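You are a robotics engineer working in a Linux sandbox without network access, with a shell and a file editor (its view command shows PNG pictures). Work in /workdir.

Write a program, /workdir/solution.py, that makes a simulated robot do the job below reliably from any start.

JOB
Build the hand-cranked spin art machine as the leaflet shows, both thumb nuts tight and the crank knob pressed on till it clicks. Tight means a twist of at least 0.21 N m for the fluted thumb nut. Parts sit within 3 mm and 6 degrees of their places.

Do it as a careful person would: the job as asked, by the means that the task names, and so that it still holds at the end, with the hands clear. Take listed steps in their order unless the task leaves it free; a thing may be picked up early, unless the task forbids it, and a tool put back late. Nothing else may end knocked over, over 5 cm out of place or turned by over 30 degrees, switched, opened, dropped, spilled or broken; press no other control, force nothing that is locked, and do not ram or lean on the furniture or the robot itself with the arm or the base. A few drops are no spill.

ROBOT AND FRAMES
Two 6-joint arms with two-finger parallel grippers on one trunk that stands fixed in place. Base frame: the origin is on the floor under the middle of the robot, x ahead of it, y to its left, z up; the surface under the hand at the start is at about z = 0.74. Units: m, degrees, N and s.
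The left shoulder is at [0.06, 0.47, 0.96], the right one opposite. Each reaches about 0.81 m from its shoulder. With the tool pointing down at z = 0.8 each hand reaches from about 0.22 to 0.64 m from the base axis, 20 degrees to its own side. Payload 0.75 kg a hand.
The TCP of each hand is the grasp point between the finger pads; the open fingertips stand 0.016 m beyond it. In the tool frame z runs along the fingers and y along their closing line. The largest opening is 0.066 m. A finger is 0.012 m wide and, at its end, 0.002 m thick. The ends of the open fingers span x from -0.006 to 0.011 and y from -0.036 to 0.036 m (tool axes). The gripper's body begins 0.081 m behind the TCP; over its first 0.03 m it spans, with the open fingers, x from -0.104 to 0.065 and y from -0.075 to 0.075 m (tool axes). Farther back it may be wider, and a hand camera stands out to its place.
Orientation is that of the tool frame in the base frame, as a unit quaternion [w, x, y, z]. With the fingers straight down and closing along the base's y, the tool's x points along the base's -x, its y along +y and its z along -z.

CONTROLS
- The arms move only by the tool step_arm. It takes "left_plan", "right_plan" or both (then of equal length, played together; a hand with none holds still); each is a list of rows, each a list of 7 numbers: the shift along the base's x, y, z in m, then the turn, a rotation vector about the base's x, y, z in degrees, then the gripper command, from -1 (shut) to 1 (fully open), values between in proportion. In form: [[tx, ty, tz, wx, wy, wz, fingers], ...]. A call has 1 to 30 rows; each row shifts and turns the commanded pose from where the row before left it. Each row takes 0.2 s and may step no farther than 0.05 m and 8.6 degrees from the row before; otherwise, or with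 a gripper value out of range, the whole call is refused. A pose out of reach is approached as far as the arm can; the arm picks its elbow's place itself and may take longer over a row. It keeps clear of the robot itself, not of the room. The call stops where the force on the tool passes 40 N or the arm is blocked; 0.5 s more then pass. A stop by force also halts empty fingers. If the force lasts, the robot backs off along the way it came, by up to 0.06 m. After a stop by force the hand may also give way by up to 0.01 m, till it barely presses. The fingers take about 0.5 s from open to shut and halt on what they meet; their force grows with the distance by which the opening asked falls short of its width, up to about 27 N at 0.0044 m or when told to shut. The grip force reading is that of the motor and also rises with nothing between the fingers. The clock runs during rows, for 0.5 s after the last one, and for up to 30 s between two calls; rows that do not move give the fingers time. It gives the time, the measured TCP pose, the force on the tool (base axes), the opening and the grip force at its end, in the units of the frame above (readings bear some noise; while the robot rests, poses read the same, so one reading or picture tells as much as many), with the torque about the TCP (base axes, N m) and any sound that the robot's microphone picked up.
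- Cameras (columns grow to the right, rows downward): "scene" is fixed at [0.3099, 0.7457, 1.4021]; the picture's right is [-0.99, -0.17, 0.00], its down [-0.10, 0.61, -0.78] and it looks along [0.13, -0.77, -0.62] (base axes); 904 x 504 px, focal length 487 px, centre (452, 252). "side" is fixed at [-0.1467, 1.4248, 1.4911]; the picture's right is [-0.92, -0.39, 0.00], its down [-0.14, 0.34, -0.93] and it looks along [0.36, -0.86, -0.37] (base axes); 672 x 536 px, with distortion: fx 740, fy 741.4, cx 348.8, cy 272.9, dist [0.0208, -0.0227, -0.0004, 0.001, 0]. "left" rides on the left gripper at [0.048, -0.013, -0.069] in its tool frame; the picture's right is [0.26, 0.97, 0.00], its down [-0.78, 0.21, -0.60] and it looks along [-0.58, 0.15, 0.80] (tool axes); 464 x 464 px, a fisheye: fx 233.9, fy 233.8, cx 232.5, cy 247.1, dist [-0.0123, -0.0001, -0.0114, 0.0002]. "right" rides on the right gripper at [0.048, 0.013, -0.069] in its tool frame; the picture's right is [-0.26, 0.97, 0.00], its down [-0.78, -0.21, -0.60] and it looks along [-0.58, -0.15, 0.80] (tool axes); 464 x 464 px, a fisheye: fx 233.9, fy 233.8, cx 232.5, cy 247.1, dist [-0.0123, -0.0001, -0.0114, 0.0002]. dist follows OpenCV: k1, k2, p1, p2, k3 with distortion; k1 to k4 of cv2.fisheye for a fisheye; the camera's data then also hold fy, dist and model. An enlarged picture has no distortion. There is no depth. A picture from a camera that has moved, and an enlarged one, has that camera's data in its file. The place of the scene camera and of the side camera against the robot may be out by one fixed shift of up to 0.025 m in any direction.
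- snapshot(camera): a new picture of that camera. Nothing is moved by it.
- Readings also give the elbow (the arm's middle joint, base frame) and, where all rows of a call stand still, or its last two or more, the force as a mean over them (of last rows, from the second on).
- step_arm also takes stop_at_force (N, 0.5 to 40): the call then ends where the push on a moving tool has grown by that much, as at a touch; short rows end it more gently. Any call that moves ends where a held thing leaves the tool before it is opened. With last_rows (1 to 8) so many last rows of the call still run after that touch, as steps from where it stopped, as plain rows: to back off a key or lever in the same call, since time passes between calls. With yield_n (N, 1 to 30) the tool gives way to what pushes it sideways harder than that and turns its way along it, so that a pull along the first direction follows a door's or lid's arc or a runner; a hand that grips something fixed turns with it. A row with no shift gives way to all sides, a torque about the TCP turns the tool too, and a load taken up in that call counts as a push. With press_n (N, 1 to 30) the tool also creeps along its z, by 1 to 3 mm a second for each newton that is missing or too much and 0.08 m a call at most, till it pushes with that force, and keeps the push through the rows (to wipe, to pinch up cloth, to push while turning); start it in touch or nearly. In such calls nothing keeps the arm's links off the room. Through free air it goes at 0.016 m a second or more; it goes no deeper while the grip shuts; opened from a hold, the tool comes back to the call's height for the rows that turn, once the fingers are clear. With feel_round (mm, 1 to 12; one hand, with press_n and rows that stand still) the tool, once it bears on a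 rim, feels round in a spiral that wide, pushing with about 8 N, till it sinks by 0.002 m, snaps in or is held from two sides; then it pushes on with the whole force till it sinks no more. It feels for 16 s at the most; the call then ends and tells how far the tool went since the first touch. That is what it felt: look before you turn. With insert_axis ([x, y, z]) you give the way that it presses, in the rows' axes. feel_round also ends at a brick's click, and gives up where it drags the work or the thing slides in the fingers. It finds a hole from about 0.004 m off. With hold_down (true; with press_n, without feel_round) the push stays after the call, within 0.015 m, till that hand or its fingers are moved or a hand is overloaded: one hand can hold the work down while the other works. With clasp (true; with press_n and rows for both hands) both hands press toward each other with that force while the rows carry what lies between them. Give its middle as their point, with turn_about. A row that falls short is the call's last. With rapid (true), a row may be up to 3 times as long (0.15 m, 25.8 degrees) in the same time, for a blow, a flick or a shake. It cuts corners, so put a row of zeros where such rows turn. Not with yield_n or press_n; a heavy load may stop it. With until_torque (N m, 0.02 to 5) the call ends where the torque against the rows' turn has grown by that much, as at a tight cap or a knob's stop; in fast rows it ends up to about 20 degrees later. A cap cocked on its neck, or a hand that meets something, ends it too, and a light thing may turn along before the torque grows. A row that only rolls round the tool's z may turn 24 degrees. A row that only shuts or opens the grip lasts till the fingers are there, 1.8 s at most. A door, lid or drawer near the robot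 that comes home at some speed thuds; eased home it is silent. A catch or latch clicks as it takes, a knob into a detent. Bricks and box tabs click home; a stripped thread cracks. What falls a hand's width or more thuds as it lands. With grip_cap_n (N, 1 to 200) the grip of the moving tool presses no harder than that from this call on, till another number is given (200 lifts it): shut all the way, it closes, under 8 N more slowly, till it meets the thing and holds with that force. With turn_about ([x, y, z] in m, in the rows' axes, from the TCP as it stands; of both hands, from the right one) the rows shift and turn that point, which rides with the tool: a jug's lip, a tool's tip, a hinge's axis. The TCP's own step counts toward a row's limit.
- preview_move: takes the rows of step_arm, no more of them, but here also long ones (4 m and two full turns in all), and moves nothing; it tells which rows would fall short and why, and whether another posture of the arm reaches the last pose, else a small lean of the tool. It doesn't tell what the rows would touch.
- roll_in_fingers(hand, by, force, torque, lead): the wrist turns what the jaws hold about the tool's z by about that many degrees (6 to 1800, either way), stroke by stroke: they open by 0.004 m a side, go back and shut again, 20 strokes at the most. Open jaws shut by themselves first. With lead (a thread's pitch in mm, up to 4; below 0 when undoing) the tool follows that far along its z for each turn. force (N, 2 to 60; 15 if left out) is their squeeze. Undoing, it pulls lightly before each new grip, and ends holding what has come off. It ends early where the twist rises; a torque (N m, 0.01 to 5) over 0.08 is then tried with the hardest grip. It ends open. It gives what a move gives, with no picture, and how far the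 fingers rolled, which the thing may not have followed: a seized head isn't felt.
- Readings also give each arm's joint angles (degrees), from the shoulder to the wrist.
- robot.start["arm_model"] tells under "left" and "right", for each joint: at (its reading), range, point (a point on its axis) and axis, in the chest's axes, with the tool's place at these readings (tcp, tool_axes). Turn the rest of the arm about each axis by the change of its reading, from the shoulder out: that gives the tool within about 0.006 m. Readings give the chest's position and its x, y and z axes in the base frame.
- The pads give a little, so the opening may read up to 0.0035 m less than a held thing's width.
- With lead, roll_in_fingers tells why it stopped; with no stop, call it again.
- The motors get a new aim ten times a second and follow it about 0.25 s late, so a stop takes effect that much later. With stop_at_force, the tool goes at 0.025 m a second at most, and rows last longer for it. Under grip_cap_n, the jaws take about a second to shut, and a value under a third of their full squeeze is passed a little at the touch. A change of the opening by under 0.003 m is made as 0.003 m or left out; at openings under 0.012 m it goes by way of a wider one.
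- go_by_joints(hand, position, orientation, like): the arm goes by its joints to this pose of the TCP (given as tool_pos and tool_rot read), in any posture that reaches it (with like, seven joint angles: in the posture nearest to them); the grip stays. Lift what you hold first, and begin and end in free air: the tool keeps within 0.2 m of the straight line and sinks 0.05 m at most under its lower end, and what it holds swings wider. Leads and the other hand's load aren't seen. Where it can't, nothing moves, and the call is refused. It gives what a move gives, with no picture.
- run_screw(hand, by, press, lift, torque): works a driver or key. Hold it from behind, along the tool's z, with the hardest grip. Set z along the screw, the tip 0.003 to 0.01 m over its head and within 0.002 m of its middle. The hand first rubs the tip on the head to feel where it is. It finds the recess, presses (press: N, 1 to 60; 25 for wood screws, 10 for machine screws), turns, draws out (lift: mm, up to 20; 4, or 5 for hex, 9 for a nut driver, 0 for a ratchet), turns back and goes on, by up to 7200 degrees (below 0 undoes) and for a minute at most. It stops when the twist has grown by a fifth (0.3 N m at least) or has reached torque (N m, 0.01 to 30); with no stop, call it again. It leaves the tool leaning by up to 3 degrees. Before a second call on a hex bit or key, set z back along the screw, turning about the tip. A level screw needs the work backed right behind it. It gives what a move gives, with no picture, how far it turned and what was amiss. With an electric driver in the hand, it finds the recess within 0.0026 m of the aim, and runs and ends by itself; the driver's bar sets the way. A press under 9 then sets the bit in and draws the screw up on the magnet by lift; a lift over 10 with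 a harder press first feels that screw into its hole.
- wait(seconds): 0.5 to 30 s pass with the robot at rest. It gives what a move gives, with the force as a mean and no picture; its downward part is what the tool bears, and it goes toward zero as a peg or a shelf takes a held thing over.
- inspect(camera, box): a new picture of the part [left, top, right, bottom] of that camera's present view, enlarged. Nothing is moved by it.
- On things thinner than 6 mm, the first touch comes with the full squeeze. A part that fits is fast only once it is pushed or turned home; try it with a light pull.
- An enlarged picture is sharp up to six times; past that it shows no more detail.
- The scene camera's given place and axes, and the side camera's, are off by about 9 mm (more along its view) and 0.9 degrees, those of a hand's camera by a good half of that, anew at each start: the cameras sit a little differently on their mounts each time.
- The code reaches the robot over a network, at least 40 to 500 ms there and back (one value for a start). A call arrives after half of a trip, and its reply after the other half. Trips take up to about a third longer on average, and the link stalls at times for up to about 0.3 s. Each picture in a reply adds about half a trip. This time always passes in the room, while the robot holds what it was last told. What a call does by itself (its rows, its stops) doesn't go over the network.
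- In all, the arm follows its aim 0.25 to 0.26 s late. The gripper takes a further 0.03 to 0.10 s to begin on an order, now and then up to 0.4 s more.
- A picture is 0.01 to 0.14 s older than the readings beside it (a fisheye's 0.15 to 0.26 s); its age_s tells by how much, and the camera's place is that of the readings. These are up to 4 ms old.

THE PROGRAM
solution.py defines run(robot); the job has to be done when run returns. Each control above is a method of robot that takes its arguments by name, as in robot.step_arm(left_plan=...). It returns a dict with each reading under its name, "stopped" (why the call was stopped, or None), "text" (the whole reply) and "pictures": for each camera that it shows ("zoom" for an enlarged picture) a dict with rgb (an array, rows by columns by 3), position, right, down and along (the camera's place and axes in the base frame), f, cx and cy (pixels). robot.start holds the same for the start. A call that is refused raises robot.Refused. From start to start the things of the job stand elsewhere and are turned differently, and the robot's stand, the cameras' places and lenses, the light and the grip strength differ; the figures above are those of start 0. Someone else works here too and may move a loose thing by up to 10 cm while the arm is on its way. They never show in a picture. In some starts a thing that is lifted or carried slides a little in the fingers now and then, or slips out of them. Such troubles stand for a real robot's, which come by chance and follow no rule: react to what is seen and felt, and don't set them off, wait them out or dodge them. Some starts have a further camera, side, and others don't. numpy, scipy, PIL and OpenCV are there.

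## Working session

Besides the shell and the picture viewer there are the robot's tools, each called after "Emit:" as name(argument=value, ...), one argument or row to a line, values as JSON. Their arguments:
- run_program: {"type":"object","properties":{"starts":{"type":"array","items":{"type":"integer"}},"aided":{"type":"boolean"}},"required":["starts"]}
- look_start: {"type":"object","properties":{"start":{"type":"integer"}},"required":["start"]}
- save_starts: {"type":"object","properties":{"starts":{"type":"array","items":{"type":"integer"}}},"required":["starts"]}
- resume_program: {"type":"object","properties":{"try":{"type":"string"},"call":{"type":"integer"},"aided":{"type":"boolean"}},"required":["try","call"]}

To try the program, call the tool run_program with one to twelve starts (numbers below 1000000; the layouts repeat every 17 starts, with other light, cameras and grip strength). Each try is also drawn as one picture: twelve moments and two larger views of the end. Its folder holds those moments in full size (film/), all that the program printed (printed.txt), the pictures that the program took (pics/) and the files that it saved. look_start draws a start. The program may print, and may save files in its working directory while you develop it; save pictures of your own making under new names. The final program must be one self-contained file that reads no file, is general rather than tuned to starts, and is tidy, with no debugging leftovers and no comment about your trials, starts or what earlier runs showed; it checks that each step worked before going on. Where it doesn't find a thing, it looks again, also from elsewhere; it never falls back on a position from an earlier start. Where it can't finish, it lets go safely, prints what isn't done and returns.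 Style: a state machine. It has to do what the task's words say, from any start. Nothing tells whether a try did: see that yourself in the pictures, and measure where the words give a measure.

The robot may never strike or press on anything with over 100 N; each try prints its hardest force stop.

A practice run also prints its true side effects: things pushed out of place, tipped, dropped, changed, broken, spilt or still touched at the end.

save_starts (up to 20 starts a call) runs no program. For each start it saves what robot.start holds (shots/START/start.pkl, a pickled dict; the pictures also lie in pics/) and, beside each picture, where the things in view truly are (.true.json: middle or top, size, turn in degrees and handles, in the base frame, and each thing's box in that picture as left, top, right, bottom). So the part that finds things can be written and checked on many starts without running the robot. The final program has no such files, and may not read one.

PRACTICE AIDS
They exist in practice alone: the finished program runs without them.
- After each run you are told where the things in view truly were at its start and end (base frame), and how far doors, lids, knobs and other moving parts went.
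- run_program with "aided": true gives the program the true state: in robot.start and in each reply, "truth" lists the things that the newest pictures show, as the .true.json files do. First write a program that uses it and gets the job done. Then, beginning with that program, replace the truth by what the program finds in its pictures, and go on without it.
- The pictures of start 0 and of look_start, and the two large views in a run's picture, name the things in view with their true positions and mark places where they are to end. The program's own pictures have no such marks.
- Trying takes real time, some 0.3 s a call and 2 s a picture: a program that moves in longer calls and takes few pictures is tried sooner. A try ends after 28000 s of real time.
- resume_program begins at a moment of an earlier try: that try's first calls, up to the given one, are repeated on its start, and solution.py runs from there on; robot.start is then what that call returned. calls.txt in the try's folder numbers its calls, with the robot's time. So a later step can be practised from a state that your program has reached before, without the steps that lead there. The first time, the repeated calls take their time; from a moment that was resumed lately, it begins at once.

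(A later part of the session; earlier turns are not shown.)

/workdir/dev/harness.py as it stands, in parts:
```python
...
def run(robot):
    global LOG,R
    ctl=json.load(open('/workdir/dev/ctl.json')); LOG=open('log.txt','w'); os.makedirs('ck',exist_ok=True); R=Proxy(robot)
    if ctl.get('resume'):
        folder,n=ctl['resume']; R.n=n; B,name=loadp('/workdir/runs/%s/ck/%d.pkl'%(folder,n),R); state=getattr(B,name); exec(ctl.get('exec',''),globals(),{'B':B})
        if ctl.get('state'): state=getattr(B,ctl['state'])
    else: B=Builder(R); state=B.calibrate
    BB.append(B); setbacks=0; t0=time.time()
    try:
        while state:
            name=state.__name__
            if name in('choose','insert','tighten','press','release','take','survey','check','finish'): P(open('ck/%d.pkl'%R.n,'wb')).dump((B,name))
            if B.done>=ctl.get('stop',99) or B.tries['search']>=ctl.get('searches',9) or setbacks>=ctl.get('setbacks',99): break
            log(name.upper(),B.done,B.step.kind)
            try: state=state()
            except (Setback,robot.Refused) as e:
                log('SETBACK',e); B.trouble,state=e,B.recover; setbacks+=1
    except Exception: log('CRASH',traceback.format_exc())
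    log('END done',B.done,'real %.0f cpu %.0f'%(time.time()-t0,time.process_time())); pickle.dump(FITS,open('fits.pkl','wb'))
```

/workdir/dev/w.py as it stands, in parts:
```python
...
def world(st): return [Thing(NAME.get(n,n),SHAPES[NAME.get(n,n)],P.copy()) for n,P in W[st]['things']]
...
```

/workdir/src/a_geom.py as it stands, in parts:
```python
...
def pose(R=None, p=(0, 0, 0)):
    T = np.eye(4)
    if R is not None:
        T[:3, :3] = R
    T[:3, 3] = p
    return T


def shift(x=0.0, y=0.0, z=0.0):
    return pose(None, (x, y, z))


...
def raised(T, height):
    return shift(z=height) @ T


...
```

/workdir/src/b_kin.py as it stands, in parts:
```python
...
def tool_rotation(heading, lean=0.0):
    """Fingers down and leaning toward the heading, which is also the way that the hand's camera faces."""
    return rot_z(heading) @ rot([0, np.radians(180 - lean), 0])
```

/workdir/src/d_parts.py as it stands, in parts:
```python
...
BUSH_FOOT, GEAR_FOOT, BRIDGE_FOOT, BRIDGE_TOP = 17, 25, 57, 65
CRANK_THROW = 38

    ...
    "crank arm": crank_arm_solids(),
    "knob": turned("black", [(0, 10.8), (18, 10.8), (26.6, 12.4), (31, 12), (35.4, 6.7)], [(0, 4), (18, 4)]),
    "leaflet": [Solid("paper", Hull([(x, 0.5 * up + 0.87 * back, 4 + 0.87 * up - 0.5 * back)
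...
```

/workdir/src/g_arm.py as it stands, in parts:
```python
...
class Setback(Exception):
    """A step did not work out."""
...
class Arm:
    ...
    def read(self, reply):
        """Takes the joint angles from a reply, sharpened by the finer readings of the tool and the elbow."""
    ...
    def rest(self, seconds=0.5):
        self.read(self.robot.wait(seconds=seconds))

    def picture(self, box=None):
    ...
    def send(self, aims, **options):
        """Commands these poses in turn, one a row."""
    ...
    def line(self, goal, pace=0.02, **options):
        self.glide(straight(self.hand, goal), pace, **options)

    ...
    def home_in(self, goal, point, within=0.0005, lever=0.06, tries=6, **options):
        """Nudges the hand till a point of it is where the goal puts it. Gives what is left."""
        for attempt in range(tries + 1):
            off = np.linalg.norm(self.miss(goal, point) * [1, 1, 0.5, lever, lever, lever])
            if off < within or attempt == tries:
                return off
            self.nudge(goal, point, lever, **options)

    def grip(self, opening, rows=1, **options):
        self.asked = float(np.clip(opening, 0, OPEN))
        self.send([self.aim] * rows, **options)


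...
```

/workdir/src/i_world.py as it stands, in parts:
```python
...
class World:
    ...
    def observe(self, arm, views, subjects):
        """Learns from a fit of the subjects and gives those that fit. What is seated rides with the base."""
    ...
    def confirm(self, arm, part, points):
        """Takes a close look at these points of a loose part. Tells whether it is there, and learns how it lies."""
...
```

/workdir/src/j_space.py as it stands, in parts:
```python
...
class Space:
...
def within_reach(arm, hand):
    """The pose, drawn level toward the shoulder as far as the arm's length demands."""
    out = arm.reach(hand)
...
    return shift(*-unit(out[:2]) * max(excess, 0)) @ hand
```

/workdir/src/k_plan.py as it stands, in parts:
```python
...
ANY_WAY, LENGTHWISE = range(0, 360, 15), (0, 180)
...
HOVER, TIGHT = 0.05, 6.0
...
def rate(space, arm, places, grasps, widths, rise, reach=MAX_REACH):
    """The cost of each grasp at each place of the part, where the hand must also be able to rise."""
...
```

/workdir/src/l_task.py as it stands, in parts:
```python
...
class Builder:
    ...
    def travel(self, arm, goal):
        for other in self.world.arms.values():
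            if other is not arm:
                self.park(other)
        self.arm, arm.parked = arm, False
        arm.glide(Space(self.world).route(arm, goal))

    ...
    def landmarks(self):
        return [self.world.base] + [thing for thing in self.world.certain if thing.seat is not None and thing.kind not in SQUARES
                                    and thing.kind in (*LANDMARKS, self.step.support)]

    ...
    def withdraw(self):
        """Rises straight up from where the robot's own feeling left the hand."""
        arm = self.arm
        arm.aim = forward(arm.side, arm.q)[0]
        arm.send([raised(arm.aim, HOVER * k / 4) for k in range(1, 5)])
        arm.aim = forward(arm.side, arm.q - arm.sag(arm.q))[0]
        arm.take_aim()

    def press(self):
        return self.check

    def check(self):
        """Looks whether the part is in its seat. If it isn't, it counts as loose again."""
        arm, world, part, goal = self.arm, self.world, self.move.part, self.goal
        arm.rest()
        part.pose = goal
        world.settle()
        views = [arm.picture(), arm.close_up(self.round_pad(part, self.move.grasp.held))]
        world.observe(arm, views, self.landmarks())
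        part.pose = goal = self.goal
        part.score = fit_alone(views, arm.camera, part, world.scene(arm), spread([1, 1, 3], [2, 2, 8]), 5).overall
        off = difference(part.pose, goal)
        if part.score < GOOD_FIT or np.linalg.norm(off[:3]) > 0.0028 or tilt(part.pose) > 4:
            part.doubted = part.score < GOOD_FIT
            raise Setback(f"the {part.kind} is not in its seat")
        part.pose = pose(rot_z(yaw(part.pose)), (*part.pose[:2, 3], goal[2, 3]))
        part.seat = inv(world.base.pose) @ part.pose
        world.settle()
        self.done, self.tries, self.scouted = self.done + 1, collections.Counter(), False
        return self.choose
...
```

```bash
cd /workdir; cat src/j_space.py src/k_plan.py
```

```text
from i_world import *


# ---------------------------------------------------------------- room for the hand

CELL, MAP_LOW, MAP_SIZE = 0.002, np.array([-0.1, -1.0]), np.array([600, 1000])
MARGINS = ((0.002, 0.0), (0.004, 0.001), (0.01, 0.005), (0.024, 0.022))
LEAST, FINE, FAIR, WIDE = range(4)
MAX_REACH, FULL_REACH = 0.595, 0.601


def skin(corners, spacing):
    """Points spread over the surface of a convex body."""
    hull = Hull(corners)
    low, high = hull.corners.min(0), hull.corners.max(0)
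    points = np.mgrid[tuple(slice(a, b, complex(0, np.ceil((b - a) / spacing) + 1)) for a, b in zip(low, high))].reshape(3, -1).T
    points = points[np.abs(hull.faces(points).max(1)) < 0.55 * spacing]
    for _ in range(3):
        points = points - hull.faces(points).max(1)[:, None] * hull.normal(points)
    return np.vstack([points, hull.corners])


def prism(outline, half_width):
    return [(x, y, z) for x, z in outline for y in (-half_width, half_width)]


BODY_POINTS = np.vstack([
    skin(prism([(-27, -67), (-27, -100), (30, -100), (30, -67)], 76), 0.01),
    skin(prism([(-103, -93), (-62, -111), (-76, -143), (-118, -124)], 24), 0.012),
    skin(prism([(-27, -105), (-65, -112), (-76, -143), (-27, -135)], 14), 0.014),
    skin(prism([(27, -62), (52, -58), (68, -72), (55, -92), (27, -92)], 26), 0.01),
    skin(prism([(-30, -100), (32, -100), (32, -225), (-30, -225)], 40), 0.025)])
TIP_POINTS = skin(FINGERS[1].solids[0].body.corners * 1e3, 0.0035)
KNUCKLE_POINTS = np.vstack([skin(solid.body.corners * 1e3, 0.01) for solid in FINGERS[1].solids[1:]])


def hand_points(opening):
    """Points on the hand, and which of them belong to the fingers' tips."""
    tips, knuckles = (np.vstack([(points + (0, opening / 2, 0)) * (1, side, 1) for side in (-1, 1)])
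                      for points in (TIP_POINTS, KNUCKLE_POINTS))
    points = np.vstack([tips, knuckles, BODY_POINTS])
    return points, np.arange(len(points)) < len(tips)


def footprint(thing):
    """The cells of the map that lie under a thing, and its height over them."""
    low, high = (np.clip(np.rint((corner[:2] - MAP_LOW) / CELL).astype(int) + more, 0, MAP_SIZE)
                 for corner, more in ((thing.points.min(0), -2), (thing.points.max(0), 3)))
    cells = np.s_[low[0]:high[0], low[1]:high[1]]
    ground = np.c_[np.mgrid[cells].reshape(2, -1).T * CELL + MAP_LOW, np.full(np.prod(high - low), TABLE_Z)]
    eye = thing.middle + 200 * UP
    rays = (ground - eye) / np.linalg.norm(ground - eye, axis=1, keepdims=True)
    return cells, (eye[2] + rays[:, 2] * cast([thing], eye, rays)[0]).reshape(high - low)


class Space:
    """The height of all that is in the way, with each of the margins."""

    def __init__(self, world, *without):
        height = np.full(MAP_SIZE, TABLE_Z - 0.0005, np.float32)
        for thing in world.things:
            if thing not in without:
                cells, top = footprint(thing)
                height[cells] = np.maximum(height[cells], top)
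        if world.base:
            x, y = ((world.base.pose[:2, 3] + (TABLE_HIGH[0], TABLE_LOW[1] - 0.02) - MAP_LOW) / CELL).astype(int)
            height[x:], height[:, :max(y, 0)] = 2.0, 2.0
        self.heights = np.array([cv2.dilate(height, disc(int(np.ceil(wide / CELL)))) + high for wide, high in MARGINS])

    def intrusion(self, poses, points, margin):
        """For each pose and point: how far it lies under the height with that margin."""
        at = np.float32(poses[:, :3, :3]) @ np.float32(points.T) + np.float32(poses[:, :3, 3:])
        x, y = (np.clip(((at[:, k] - np.float32(MAP_LOW[k])) / np.float32(CELL) + 0.5).astype(np.int32), 0, MAP_SIZE[k] - 1)
                for k in (0, 1))
        return self.heights[margin, x, y] - at[:, 2]

    def crowding(self, hands, opening):
        """A cost for each hand pose: infinite where it touches something, small where it comes close."""
        points, tips = hand_points(opening)
        cost = np.full(len(hands), np.inf)
        for part in np.array_split(np.arange(len(hands)), len(hands) // 200 + 1):
            part = part[self.intrusion(hands[part], points, FINE - tips).max(1) < 0]
            tight, close = (self.intrusion(hands[part], points, margin - tips) for margin in (FAIR, WIDE))
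            cost[part] = np.clip(close[:, ~tips].max(1) / 0.02, 0, 1) + 0.5 * np.clip(close[:, tips].max(1) / 0.01 - 0.5, 0, 1) \
                + 2 * np.clip(tight.max(1) / 0.005, 0, 1) + np.minimum((tight > 0).sum(1) / 4, 2)
        return cost

    def route(self, arm, goal):
        """Hand poses from here to the goal that rise over all in between."""
        start, end = arm.q, arm.joints_for(goal)
        count = int(np.abs(end - start).max() / 2) + 2
        hands = np.array([arm.hand_at(q) for q in np.linspace(start, end, count)])
        points = hand_points(arm.opening)[0]
        if arm.held:
            points = np.vstack([points, apply(inv(arm.grasp), arm.held.shape.points)])
        lift = np.clip(self.intrusion(hands, points, WIDE).max(1), 0, 0.3)
        way = np.r_[0, np.cumsum([np.linalg.norm(difference(b, a) * (1, 1, 0, 0.1, 0.1, 0.1)) for a, b in zip(hands, hands[1:])])]
        level = hands[:, 2, 3] + lift
        lift = (level - 0.5 * np.maximum(np.abs(way[:, None] - way) - 0.02, 0)).max(1) - hands[:, 2, 3]
        over = [raised(hand, height) for hand, height in zip(hands, lift)]
        return [within_reach(arm, hand) for hand in straight(hands[0], over[0])[:-1] + over + straight(over[-1], goal)[1:]]


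def within_reach(arm, hand):
    """The pose, drawn level toward the shoulder as far as the arm's length demands."""
    out = arm.reach(hand)
    excess = np.linalg.norm(out[:2]) - np.sqrt(max(FULL_REACH ** 2 - out[2] ** 2, 0.01))
    return shift(*-unit(out[:2]) * max(excess, 0)) @ hand
from j_space import *


# ---------------------------------------------------------------- choosing grasps and places

ROLL_AXIS = -Arm.FINGER_FRAME[0, 3]
ANY_WAY, LENGTHWISE = range(0, 360, 15), (0, 180)
LEANS = (0, 4, 8, 14, 20, 24, 28, 31, 35, 40, 45, 55, 65, 75, 90, 105, 120)
HOVER, TIGHT = 0.05, 6.0
# Where a part may be held (mm): x and the height of the finger tips, its width there, the headings, a cost.
HOLDS = {"bush": [(0, 1.5, 19.9, ANY_WAY, 0)],
         "pillar": [(0, 22, 18, ANY_WAY, 0)],
         "crank gear": [(0, 13, 21.7, ANY_WAY, 0)],
         "double gear": [(0, 19.5, 21.8, ANY_WAY, 0)],
         "spindle gear": [(0, 19.5, 21.9, ANY_WAY, 0)],
         "bridge": [(-3, 1.5, 45.2, LENGTHWISE, 0), (SPINDLE_X, 9.8, 28, ANY_WAY, 1.0)],
         "nut": [(0, 5, 30, ANY_WAY, 0)],
         "teal bottle": [(0, 65, 18.8, ANY_WAY, 0)],
         "pink bottle": [(0, 65, 18.8, ANY_WAY, 0)],
         "bowl": [(0, 7.7, 36.4, ANY_WAY, 0)],
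         "cradle": [(0, 9, 57.4, LENGTHWISE, 0)],
         "canvas": [(0, 4, 49.6, LENGTHWISE, 0)],
         "ring": [(76.85, 5, 19.7, ANY_WAY, 0)],
         "crank arm": [(0, 3, 27.7, (-30, -15, 0, 15, 30, 150, 165, 180, 195, 210), 0), (CRANK_THROW, 12, 7.9, ANY_WAY, 2.0)],
         "knob": [(0, 6, 21.6, ANY_WAY, 0)]}
Grasps = collections.namedtuple("Grasps", "taken held width cost")


def opening_for(width):
    return np.minimum(width + 0.014, OPEN)


def some(grasps, chosen):
    return Grasps(*(column[chosen] for column in grasps))


@functools.lru_cache(None)
def grasps_of(kind):
    """Hand poses in a part's frame. A flat-sided part can be taken aslant, and then lines up with the pads."""
    found = []
    for x, height, width, headings, cost in HOLDS[kind]:
        points, tips = hand_points(opening_for(width / 1e3))
        for lean in sorted({*LEANS, *(-lean for lean in LEANS)}):
            slant = np.radians(abs(lean))
            pad = PAD * (0, 1, 1) + (ROLL_AXIS, 0, 0) if kind == "nut" else PAD
            up = height / 1e3 + 0.004 * np.cos(slant) + 0.005 * np.sin(slant)
            for k, heading in enumerate(headings):
                middle = rot_z(heading) @ (0, x / 1e3, up) if kind == "ring" else np.array([x / 1e3, 0, up])
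                grasp = pose(tool_rotation(heading, lean), middle) @ shift(*-pad)
                if k == 0 or kind in OBLONG:
                    free = SHAPES[kind].distance(apply(grasp, points[~tips])).min() > 0.003
                price = cost + min(abs(lean) / 60, 1) ** 2 + min(abs(lean) / 38, 1.3) ** 4 * (kind != "knob") \
                    + min(abs(lean) * 0.3, 4) * (kind == "nut")
                if kind == "bridge":
                    price += abs(x * np.sin(np.radians(heading))) / 30
                for cant in (0, -4, 4, -8, 8)[:free * (5 if kind in ("cradle", "canvas") else 1)]:
                    taken = pose(rot([np.radians(cant), 0, 0]), middle + abs(cant) * 2e-4 * UP) @ shift(*-middle) @ grasp
                    found.append((taken, grasp, width / 1e3, price + abs(cant) / 4))
    return Grasps(*(np.array(column) for column in zip(*found)))


def strain(arm, hands, reach=MAX_REACH):
    """A cost for each hand pose: infinite where the arm can't take it, large where it is awkward."""
    q, out = arm.joints_for(hands), arm.reach(hands)
    length = np.linalg.norm(out, axis=1)
    possible = ((q > JOINT_LOW) & (q < JOINT_HIGH)).all(1) & (length < reach) \
        & (np.linalg.norm(out[:, :2], axis=1) > 0.14) & (hands[:, 2, 2] < -0.4)
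    cost = 1 + hands[:, 2, 2] + 0.3 * np.clip((length - 0.565) / 0.03, 0, 2) ** 3 + 0.1 * (q[:, 5] / 120) ** 2 \
        + 0.3 * (q[:, 3] / 60) ** 2
    return np.where(possible, cost, np.inf)


def rate(space, arm, places, grasps, widths, rise, reach=MAX_REACH):
    """The cost of each grasp at each place of the part, where the hand must also be able to rise."""
    hands = (np.array(places)[:, None] @ grasps).reshape(-1, 4, 4)
    widths = np.tile(widths, len(places))
    cost = strain(arm, hands, reach) + strain(arm, raised(hands, rise), FULL_REACH)
    for width in np.unique(widths):
        rows = np.flatnonzero(np.isfinite(cost) & (widths == width))
        _, first, same = np.unique(np.rint(hands[rows, :3].reshape(-1, 12) * 2e3), axis=0, return_index=True, return_inverse=True)
        if len(rows):
            cost[rows] += space.crowding(hands[rows[first]], opening_for(width))[same.ravel()]
    return cost.reshape(len(places), len(grasps))


# One arm takes a part with one grasp and brings it to one of its seats, or else to a spot on the table.
Move = collections.namedtuple("Move", "cost arm part grasp seat spot")
NO_MOVE = Move(np.inf, *[None] * 5)


def cheapest_move(moves):
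    return min([NO_MOVE, *moves], key=lambda move: move.cost)


class Planner:
    """Finds the cheapest move of a part toward its seats, over which it must be able to rise so far."""

    DETOUR = 2.0

    def __init__(self, world, part, seats=(), seat_costs=0.0, rise=HOVER, ignored=None):
        self.world, self.part, self.grasps = world, part, grasps_of(part.kind)
        self.space, self.arms = Space(world, part, ignored), list(world.arms.values())
        self.puts = {arm: 1.5 * rate(self.space, arm, seats, self.grasps.held, self.grasps.width, rise)
                     + np.reshape(seat_costs, (-1, 1)) for arm in self.arms if len(seats)}

    def taking(self, arm, places, extra, count):
        """For places where the part rests alike: the cost of each grasp on top of its extra, for so many cheap ones."""
        price = np.where(np.abs((places[0] @ self.grasps.held)[:, 2, 1]) < 0.3, self.grasps.cost + extra, np.inf)
        chosen, cost = cheapest(price, count), np.full((len(places), len(price)), np.inf)
        grasps = some(self.grasps, chosen)
        cost[:, chosen] = rate(self.space, arm, places, grasps.taken, grasps.width, HOVER, FULL_REACH) + price[chosen]
        return cost

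    def picks(self):
        costs = {}
        for arm in self.arms:
            turn = np.abs(arm.joints_for(raised(self.part.pose @ self.grasps.taken, HOVER)) - arm.q).max(1)
            costs[arm] = self.taking(arm, [self.part.pose], np.minimum(turn / 100, 0.4), len(turn))[0]
        return {arm: cost for arm, cost in costs.items() if np.isfinite(cost).any()}

    def best(self):
        moves = []
        for arm, cost in self.picks.items():
            total = cost + self.puts[arm]
            seat, g = np.unravel_index(np.argmin(total), total.shape)
            moves.append(Move(total[seat, g], arm, self.part, some(self.grasps, g), seat, None))
        if self.picks and cheapest_move(moves).cost > min(puts.min() for puts in self.puts.values()) + self.DETOUR + 0.5:
            for spots in self.spots():
                onward = np.min([self.taking(arm, spots, self.puts[arm].min(0), 150).min(1) for arm in self.arms], 0)
                moves += self.detours(spots, onward)
        return cheapest_move(moves)

    def aside(self, point):
        """The cheapest move that takes the part well away from a point, to where it is easily had."""
        moves = []
        for spots in self.spots(point):
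            moves += self.detours(spots, np.min([self.taking(arm, spots, 0, 50).min(1) for arm in self.arms], 0))
        return cheapest_move(moves)

    def detours(self, spots, onward):
        """For each arm the best move to one of the spots, with the cost of the way onward from there."""
        spots, onward = spots[cheapest(onward, 60)], onward[cheapest(onward, 60)]
        for arm, cost in self.picks.items() if len(spots) else ():
            grasps = some(self.grasps, cheapest(cost))
            total = cost[cheapest(cost)] + rate(self.space, arm, spots, grasps.held, grasps.width, HOVER) + onward[:, None]
            spot, g = np.unravel_index(np.argmin(total), total.shape)
            yield Move(total[spot, g] + self.DETOUR, arm, self.part, some(grasps, g), None, spots[spot])

    def spots(self, shunned=(9, 9)):
        """Poses of the part on the table, clear of all else and near to both arms: upright, then lying as it does."""
        part, base = self.part, self.world.base.pose[:2, 3]
        grid = np.mgrid[-0.17:0.26:0.03, -0.45:0.46:0.03].reshape(2, -1).T + base
        grid = grid[np.linalg.norm(grid - shunned[:2], axis=1) > 0.15 + part.shape.radius]
        outline = part.shape.points[::len(part.shape.points) // 150 + 1]
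        lying = pose(part.pose[:3, :3], (0, 0, -(part.shape.points @ part.pose[2, :3]).min()))
        for rest, count in ((np.eye(4), 400 if part.kind in OBLONG else 50), (lying, 1000))[:2 if tilt(lying) > 20 else 1]:
            spots = np.array([pose(rot_z(angle), (*place, TABLE_Z)) @ rest for place in grid
                              for angle in (ANY_WAY if count > 50 else (0,))])
            shadows = shift(z=TABLE_Z + 0.023) @ np.diag([1, 1, 0, 1]) @ spots
            nearest = (spots[:, 0, :3] @ outline.T).min(1) + spots[:, 0, 3]
            spots = spots[(self.space.intrusion(shadows, outline, WIDE).max(1) < 0) & (nearest > max(base[0] - 0.2, 0.22))]
            far = np.max([np.linalg.norm(spots[:, :2, 3] - shoulder(side)[:2], axis=1) for side in SIDES], 0)
            if len(spots):
                yield spots[np.argsort(far + np.random.default_rng(len(spots)).uniform(0, 0.15, len(spots)))[:count]]


def cheapest(costs, count=100):
    return np.isfinite(costs) & (costs <= np.sort(costs)[:count][-1])


def plan(world, parts, seats, seat_costs, rise):
    """The best next move toward seating one of the parts. That may be to take a neighbour out of the way."""
    best = cheapest_move(Planner(world, part, seats, seat_costs, rise).best() for part in parts)
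    for part in parts if best.cost > TIGHT else ():
        for other in world.certain:
            gap = np.linalg.norm(other.middle - part.middle) - other.shape.radius - part.shape.radius
            if other is not part and other.kind in KIT and other.seat is None and gap < 0.08:
                cost = Planner(world, part, seats, seat_costs, rise, other).best().cost
                if cost + Planner.DETOUR < best.cost:
                    aside = Planner(world, other).aside(part.middle)
                    best = cheapest_move([best, aside._replace(cost=aside.cost + cost)])
    return best


def towing(world, bridge):
    """For a bridge out of reach: an arm, a pose with the shut fingers in the crank's hole, and how far to pull."""
    space = Space(world, bridge)
    outline = bridge.shape.points * (1, 1, 0) + 0.007 * UP
    pulls = np.arange(0.01, 0.15, 0.01)
    free = space.intrusion(np.array([bridge.pose @ shift(x=pull) for pull in pulls]), outline[outline[:, 0] > 0.17], FAIR).max(1) < 0
    pull = pulls[np.logical_and.accumulate(free)].max(initial=0.03)
    hooks = np.array([pose(tool_rotation(heading, lean), (CRANK_X / 1e3, 0, 0.0025 + lean * 6e-5)) @ shift(-PAD[0], 0, -TIP)
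                      for heading in ANY_WAY for lean in range(-32, 33, 4)])
    offers = [(rate(space, arm, [bridge.pose, bridge.pose @ shift(x=pull)], hooks, np.full(len(hooks), -0.014), HOVER).sum(0), arm)
              for arm in world.arms.values()]
    costs, arm = min(offers, key=lambda offer: offer[0].min())
    return (arm, hooks[np.argmin(costs)], pull) if np.isfinite(costs.min()) else None


def viewpoint(space, arm, point, distance, heading, lean=0):
    """The free hand pose nearest to this heading and lean from which the camera looks at the point."""
    ways = np.mgrid[-90:91:15, 0:51:5].reshape(2, -1).T
    behind = unit([-0.08, 0, 1]) * distance + arm.mount[:3, 3]
    hands = np.array([pose(tool_rotation(heading + turn, slant), point) @ shift(*-behind) for turn, slant in ways])
    cost = np.isinf(strain(arm, hands) + space.crowding(hands, OPEN)) * 1e9 + (ways[:, 0] / 2) ** 2 + (ways[:, 1] - lean) ** 2
    return hands[np.argmin(cost)] if cost.min() < 1e9 else None
```

```bash
cd /workdir; export OMP_NUM_THREADS=1; python3 - <<'EOF'
p='src/k_plan.py'; s=open(p).read()
s=s.replace('''def viewpoint(''','''def pressing(world, knob):
    """An arm and a pose in the knob's frame in which its shut finger tips stand on the knob."""
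    space = Space(world, knob)
    touches = np.array([pose(tool_rotation(heading, lean), (0, 0, KNOB_TOP / 1e3 + 0.005 * np.sin(np.radians(abs(lean)))))
                        @ shift(-PAD[0], 0, -TIP) for heading in ANY_WAY for lean in range(-32, 33, 4)])
    offers = [(rate(space, arm, [knob.pose], touches, np.full(len(touches), -0.014), HOVER)[0] + 20 * (1 + touches[:, 2, 2]), arm)
              for arm in world.arms.values()]
    costs, arm = min(offers, key=lambda offer: offer[0].min())
    if np.isinf(costs.min()):
        raise Setback("the knob can't be reached")
    return arm, touches[np.argmin(costs)]


def viewpoint(''')
open(p,'w').write(s)
p='src/d_parts.py'; s=open(p).read()
s=s.replace("CRANK_THROW = 38","CRANK_THROW, KNOB_TOP = 38, 35.4").replace("(35.4, 6.7)","(KNOB_TOP, 6.7)")
open(p,'w').write(s)
p='src/l_task.py'; s=open(p).read()
s=s.replace('''    def press(self):
        return self.check
''','''    def press(self):
        """Pushes the knob down with the shut fingers till it clicks."""
        knob = self.move.part
        arm, touch = pressing(self.world, knob)
        arm.asked = OPEN
        self.travel(arm, within_reach(arm, raised(knob.pose @ touch, 0.03)))
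        arm.rest()
        self.world.observe(arm, [arm.picture()], self.landmarks())
        if not self.world.confirm(arm, knob, knob.points):
            raise Setback("the knob is not on its pin")
        arm.grip(0)
        arm.line(raised(knob.pose @ touch, 0.003), 0.005)
        arm.home_in(raised(knob.pose @ touch, 0.003), (0, 0, TIP), 0.001, 0.03, 3)
        for force in (12, 20, 30):
            arm.send([arm.aim] * 8, press_n=force, insert_axis=[0, 0, -1])
            if "click" in arm.reply["text"]:
                break
        self.withdraw()
        arm.grip(OPEN)
        return self.check
''')
open(p,'w').write(s)
p='dev/harness.py'; s=open(p).read()
s=s.replace("folder,n=ctl['resume'];","folder,n=ctl['resume'][os.getcwd().split('start')[-1]];")
s=s.replace("    if ctl.get('resume'):","    if ctl.get('resume') and robot.start.get('t',0)>0:")
open(p,'w').write(s)
EOF
echo '{"resume":{"11":["018_start11",410],"5":["018_start5",455],"1":["018_start1",465]},"setbacks":2,"searches":2}' > dev/ctl.json; ls runs/018_start11/ck | sort -n | tail -2; tail -2 runs/018_start11/calls.txt | cut -c1-100
```

```text
407.pkl
410.pkl
409 510.9 s snapshot
410 511.1 s inspect
```

Emit:
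resume_program(
  try="018_start11",
  call=410,
)

```text
start 11: the program ran to its end; ended at 772 s after 56 calls; force stops 1, the hardest at 40 N; side effects: sa nut1 is still touched; picture: runs/019_start11/film.png
truly, at the start (base frame, m): spin art base middle [0.384, 0.05, 0.777], turned -90.0 degrees; brass bush middle [0.283, 0.197, 0.744], turned 15.0 degrees; brass bush middle [0.212, 0.079, 0.744], turned -7.0 degrees; brass bush middle [0.272, 0.075, 0.744], turned -125.0 degrees; crank gear middle [0.546, -0.234, 0.767], turned -84.0 degrees; double gear middle [0.397, -0.319, 0.755], turned -89.0 degrees; spindle gear middle [0.482, -0.413, 0.775], turned 108.0 degrees; spacer pillar middle [0.225, 0.022, 0.76], turned 27.0 degrees; spacer pillar middle [0.347, -0.228, 0.76], turned -146.0 degrees; bridge bar middle [0.543, 0.051, 0.75], turned -89.0 degrees; spin paint bottle middle [0.234, -0.479, 0.784], turned -9.0 degrees; spin paint bottle middle [0.563, -0.414, 0.784], turned 140.0 degrees; splash bowl middle [0.327, 0.381, 0.766], turned -87.0 degrees; canvas cradle middle [0.356, -0.505, 0.752], turned 21.0 degrees; mini canvas middle [0.275, -0.339, 0.748], turned 44.0 degrees; guard ring middle [0.558, 0.433, 0.748], turned 66.0 degrees
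truly, at the end (base frame, m): spin art base middle [0.378, 0.047, 0.777], turned -92.0 degrees; brass bush middle [0.378, 0.035, 0.761], turned -15.0 degrees; brass bush middle [0.38, 0.104, 0.761], turned 130.0 degrees; brass bush middle [0.375, -0.038, 0.761], turned -96.0 degrees; crank gear middle [0.375, -0.038, 0.792], turned -93.0 degrees; double gear middle [0.378, 0.035, 0.78], turned -39.0 degrees; spindle gear middle [0.38, 0.103, 0.8], turned 93.0 degrees; spacer pillar middle [0.384, 0.205, 0.777], turned 84.0 degrees; spacer pillar middle [0.373, -0.11, 0.777], turned -147.0 degrees; bridge bar middle [0.379, 0.047, 0.808], turned -92.0 degrees; spin paint bottle middle [0.234, -0.479, 0.784], turned -9.0 degrees; spin paint bottle middle [0.563, -0.414, 0.784], turned 140.0 degrees; splash bowl middle [0.327, 0.381, 0.766], turned -87.0 degrees; canvas cradle middle [0.356, -0.505, 0.752], turned 21.0 degrees; mini canvas middle [0.275, -0.339, 0.748], turned 44.0 degrees; guard ring middle [0.558, 0.433, 0.748], turned 66.0 degrees
```

```bash
cd /workdir; python3 dev/lg.py 019; W=420 python3 dev/lg.py 019 410 470
```

```text
019_start11 |9@410 
   447(748s) SETBACK the nut is not in its seat
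   466 ! step_arm right joints allow a turn about the tool's z of: [130.0, -210.0] | stops so far: 1, the hardest at 40 N | stopped in ro
   466(772s) SETBACK stopped in row 18 (right hand): the force on the tool passed its limit at 40 N (the readings are from 
   466(772s) END done 9 real 514 cpu 8
410 CHOOSE 9 nut
410 plan 0.5 right nut [425.1 -177.4] lean 0 seat cpu 0.9
410 APPROACH 9 nut
414 obs r d [0.3 -0.1 0 0 0 0 ] base:88
414 obs r d [-0.7 -0.5 -0.1 0 0 0 ] nut:85 ~nut:0
415 obs r d [-0.1 -0.2 0 0 0 0 ] nut:82
415 plan 0.1 right nut [425.2 -177.2] lean 0 seat cpu 0.7
415 TAKE 9 nut
419 obs r d [0 0.1 0 0 0 0 ] nut:85
426 hold True 86 moved(tool) [0.2 0 -0.9 -0.4 1.5 -0.4] open 27.7
426 CARRY 9 nut
427 INSERT 9 nut
430 hold True 95 moved(tool) [0.1 0 -0.1 0.1 -0.1 -0.3] open 27.7
430 obs r d [0.3 -0.2 -0.3 -0.1 -0.1 -0.1] base:84 bridge:95
431 sink to 14.0 [-0.2 -0.4 13.7 0 0.1 -0.2]
438 feed to 7.0 False (-0.5 -0.7|11.1)(-0.4 -0.5|9.2)(-0.5 -0.4|8.5)(-0.4 -0.3|8.4)(-0.4 -0.3|8.4)(-0.4 -0.3|8.4)(-0.4 -0.3|8.4) [-0.1 0.3 -0.1] F [0.5 1. 13.4]
438 TIGHTEN 9 nut
439 ! roll_in_fingers fingers rolled: 153.0 | strokes: 5 | stopped: the arm has no room for the strokes
440 ! roll_in_fingers fingers rolled: 3.0 | strokes: 3 | stopped: the arm has no room for the strokes
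441 ! roll_in_fingers fingers rolled: 301.0 | strokes: 4
442 ! roll_in_fingers fingers rolled: 313.0 | strokes: 4
444 CHECK 9 nut
447 obs r d [0.2 -0.2 -0.2 0 0 0 ] base:95 bridge:83
447 alone nut 88 [-0.2 0.1 5.6 0.5 0.6 -3.8]
447 SETBACK the nut is not in its seat
447 RECOVER 9 nut
450 CHOOSE 9 nut
450 plan 0.3 right nut [389.4 -106. ] lean 1 seat cpu 0.7
450 APPROACH 9 nut
453 obs r d [0.1 0.1 0 0. 0 0 ] base:98
453 obs r d [0 -0.1 0.1 0.1 0 0. ] nut:90 canvas:100 nut:91
454 obs r d [0. 0 -0.2 0 0. 0 ] nut:89
454 plan 0.3 right nut [389.2 -105.8] lean 1 seat cpu 0.6
454 TAKE 9 nut
458 obs r d [0 -0.1 0.1 0 0 0 ] nut:92
465 hold True 90 moved(tool) [-0.2 -0.1 1.7 -0.4 1.5 0 ] open 27.7
465 CARRY 9 nut
466 ! step_arm right joints allow a turn about the tool's z of: [130.0, -210.0] | stops so far: 1, the hardest at 40 N | stopped in row 18 (right hand): the force on the tool passed its limit at 40 N (the readings are from after the stop); the commanded pose is now the measured one
466 SETBACK stopped in row 18 (right hand): the force on the tool passed its limit at 40 N (the readings are from after the stop); the commanded pose is now the measured one
466 END done 9 real 514 cpu 8
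```

```bash
cd /workdir; ls; ls src dev | head -100; wc -l src/*.py
```

```text
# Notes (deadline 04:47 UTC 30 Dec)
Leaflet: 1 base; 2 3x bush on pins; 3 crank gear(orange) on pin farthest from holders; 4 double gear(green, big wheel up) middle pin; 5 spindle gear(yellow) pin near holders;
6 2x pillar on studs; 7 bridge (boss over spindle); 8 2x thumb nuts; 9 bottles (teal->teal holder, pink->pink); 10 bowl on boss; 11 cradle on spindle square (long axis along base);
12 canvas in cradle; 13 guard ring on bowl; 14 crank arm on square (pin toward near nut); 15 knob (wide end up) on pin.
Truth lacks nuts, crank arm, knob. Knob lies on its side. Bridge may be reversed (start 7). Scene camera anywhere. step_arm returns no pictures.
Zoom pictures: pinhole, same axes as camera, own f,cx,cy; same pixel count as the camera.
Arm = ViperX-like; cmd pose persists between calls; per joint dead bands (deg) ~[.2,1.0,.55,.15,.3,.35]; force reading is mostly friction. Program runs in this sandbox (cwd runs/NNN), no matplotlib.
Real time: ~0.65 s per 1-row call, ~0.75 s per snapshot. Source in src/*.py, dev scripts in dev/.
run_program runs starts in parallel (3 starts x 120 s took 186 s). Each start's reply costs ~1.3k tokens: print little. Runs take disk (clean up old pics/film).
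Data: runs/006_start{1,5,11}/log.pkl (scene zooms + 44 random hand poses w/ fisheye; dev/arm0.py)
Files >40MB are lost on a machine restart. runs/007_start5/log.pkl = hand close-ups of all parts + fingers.
dev
pics
runs
shots
solution.py
src
start0
dev:
CAM.pkl
H1.pkl
H11.pkl
H5.pkl
W.pkl
W0.pkl
W10.pkl
W12.pkl
W16.pkl
W20.pkl
W7.pkl
__pycache__
arm0.py
bundle.py
ctl.json
fv.py
harness.py
kin_test.py
kin_test2.py
leaf.png
leaf.py
lg.py
m.png
o1
o1.txt
o11
o2.txt
o28
o5
off.py
params.json
params0.json
plot.py
pshapes.py
t1.py
t10.py
t11.py
t12.py
t13.py
t14.py
t15.py
t16.py
t17.py
t18.py
t19.py
t2.py
t20.py
t21.py
t22.py
t23.py
t24.py
t25.py
t26.py
t27.py
t28.py
t29.py
t3.py
t30.py
t31.py
t32.py
t33.py
t34.py
t35.py
t36.py
t37.py
t4.py
t5.py
t6.py
t7.py
t8.py
t9.out
t9.py
viz.py
w.py
x1.py
x1s.py

src:
__pycache__
a_geom.py
b_kin.py
c_solids.py
d_parts.py
e_vision.py
f_belief.py
g_arm.py
h_find.py
i_world.py
j_space.py
k_plan.py
l_task.py
    88 src/a_geom.py
    54 src/b_kin.py
   175 src/c_solids.py
   114 src/d_parts.py
   307 src/e_vision.py
    88 src/f_belief.py
   242 src/g_arm.py
   179 src/h_find.py
   197 src/i_world.py
   108 src/j_space.py
   220 src/k_plan.py
   472 src/l_task.py
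  2244 total
```

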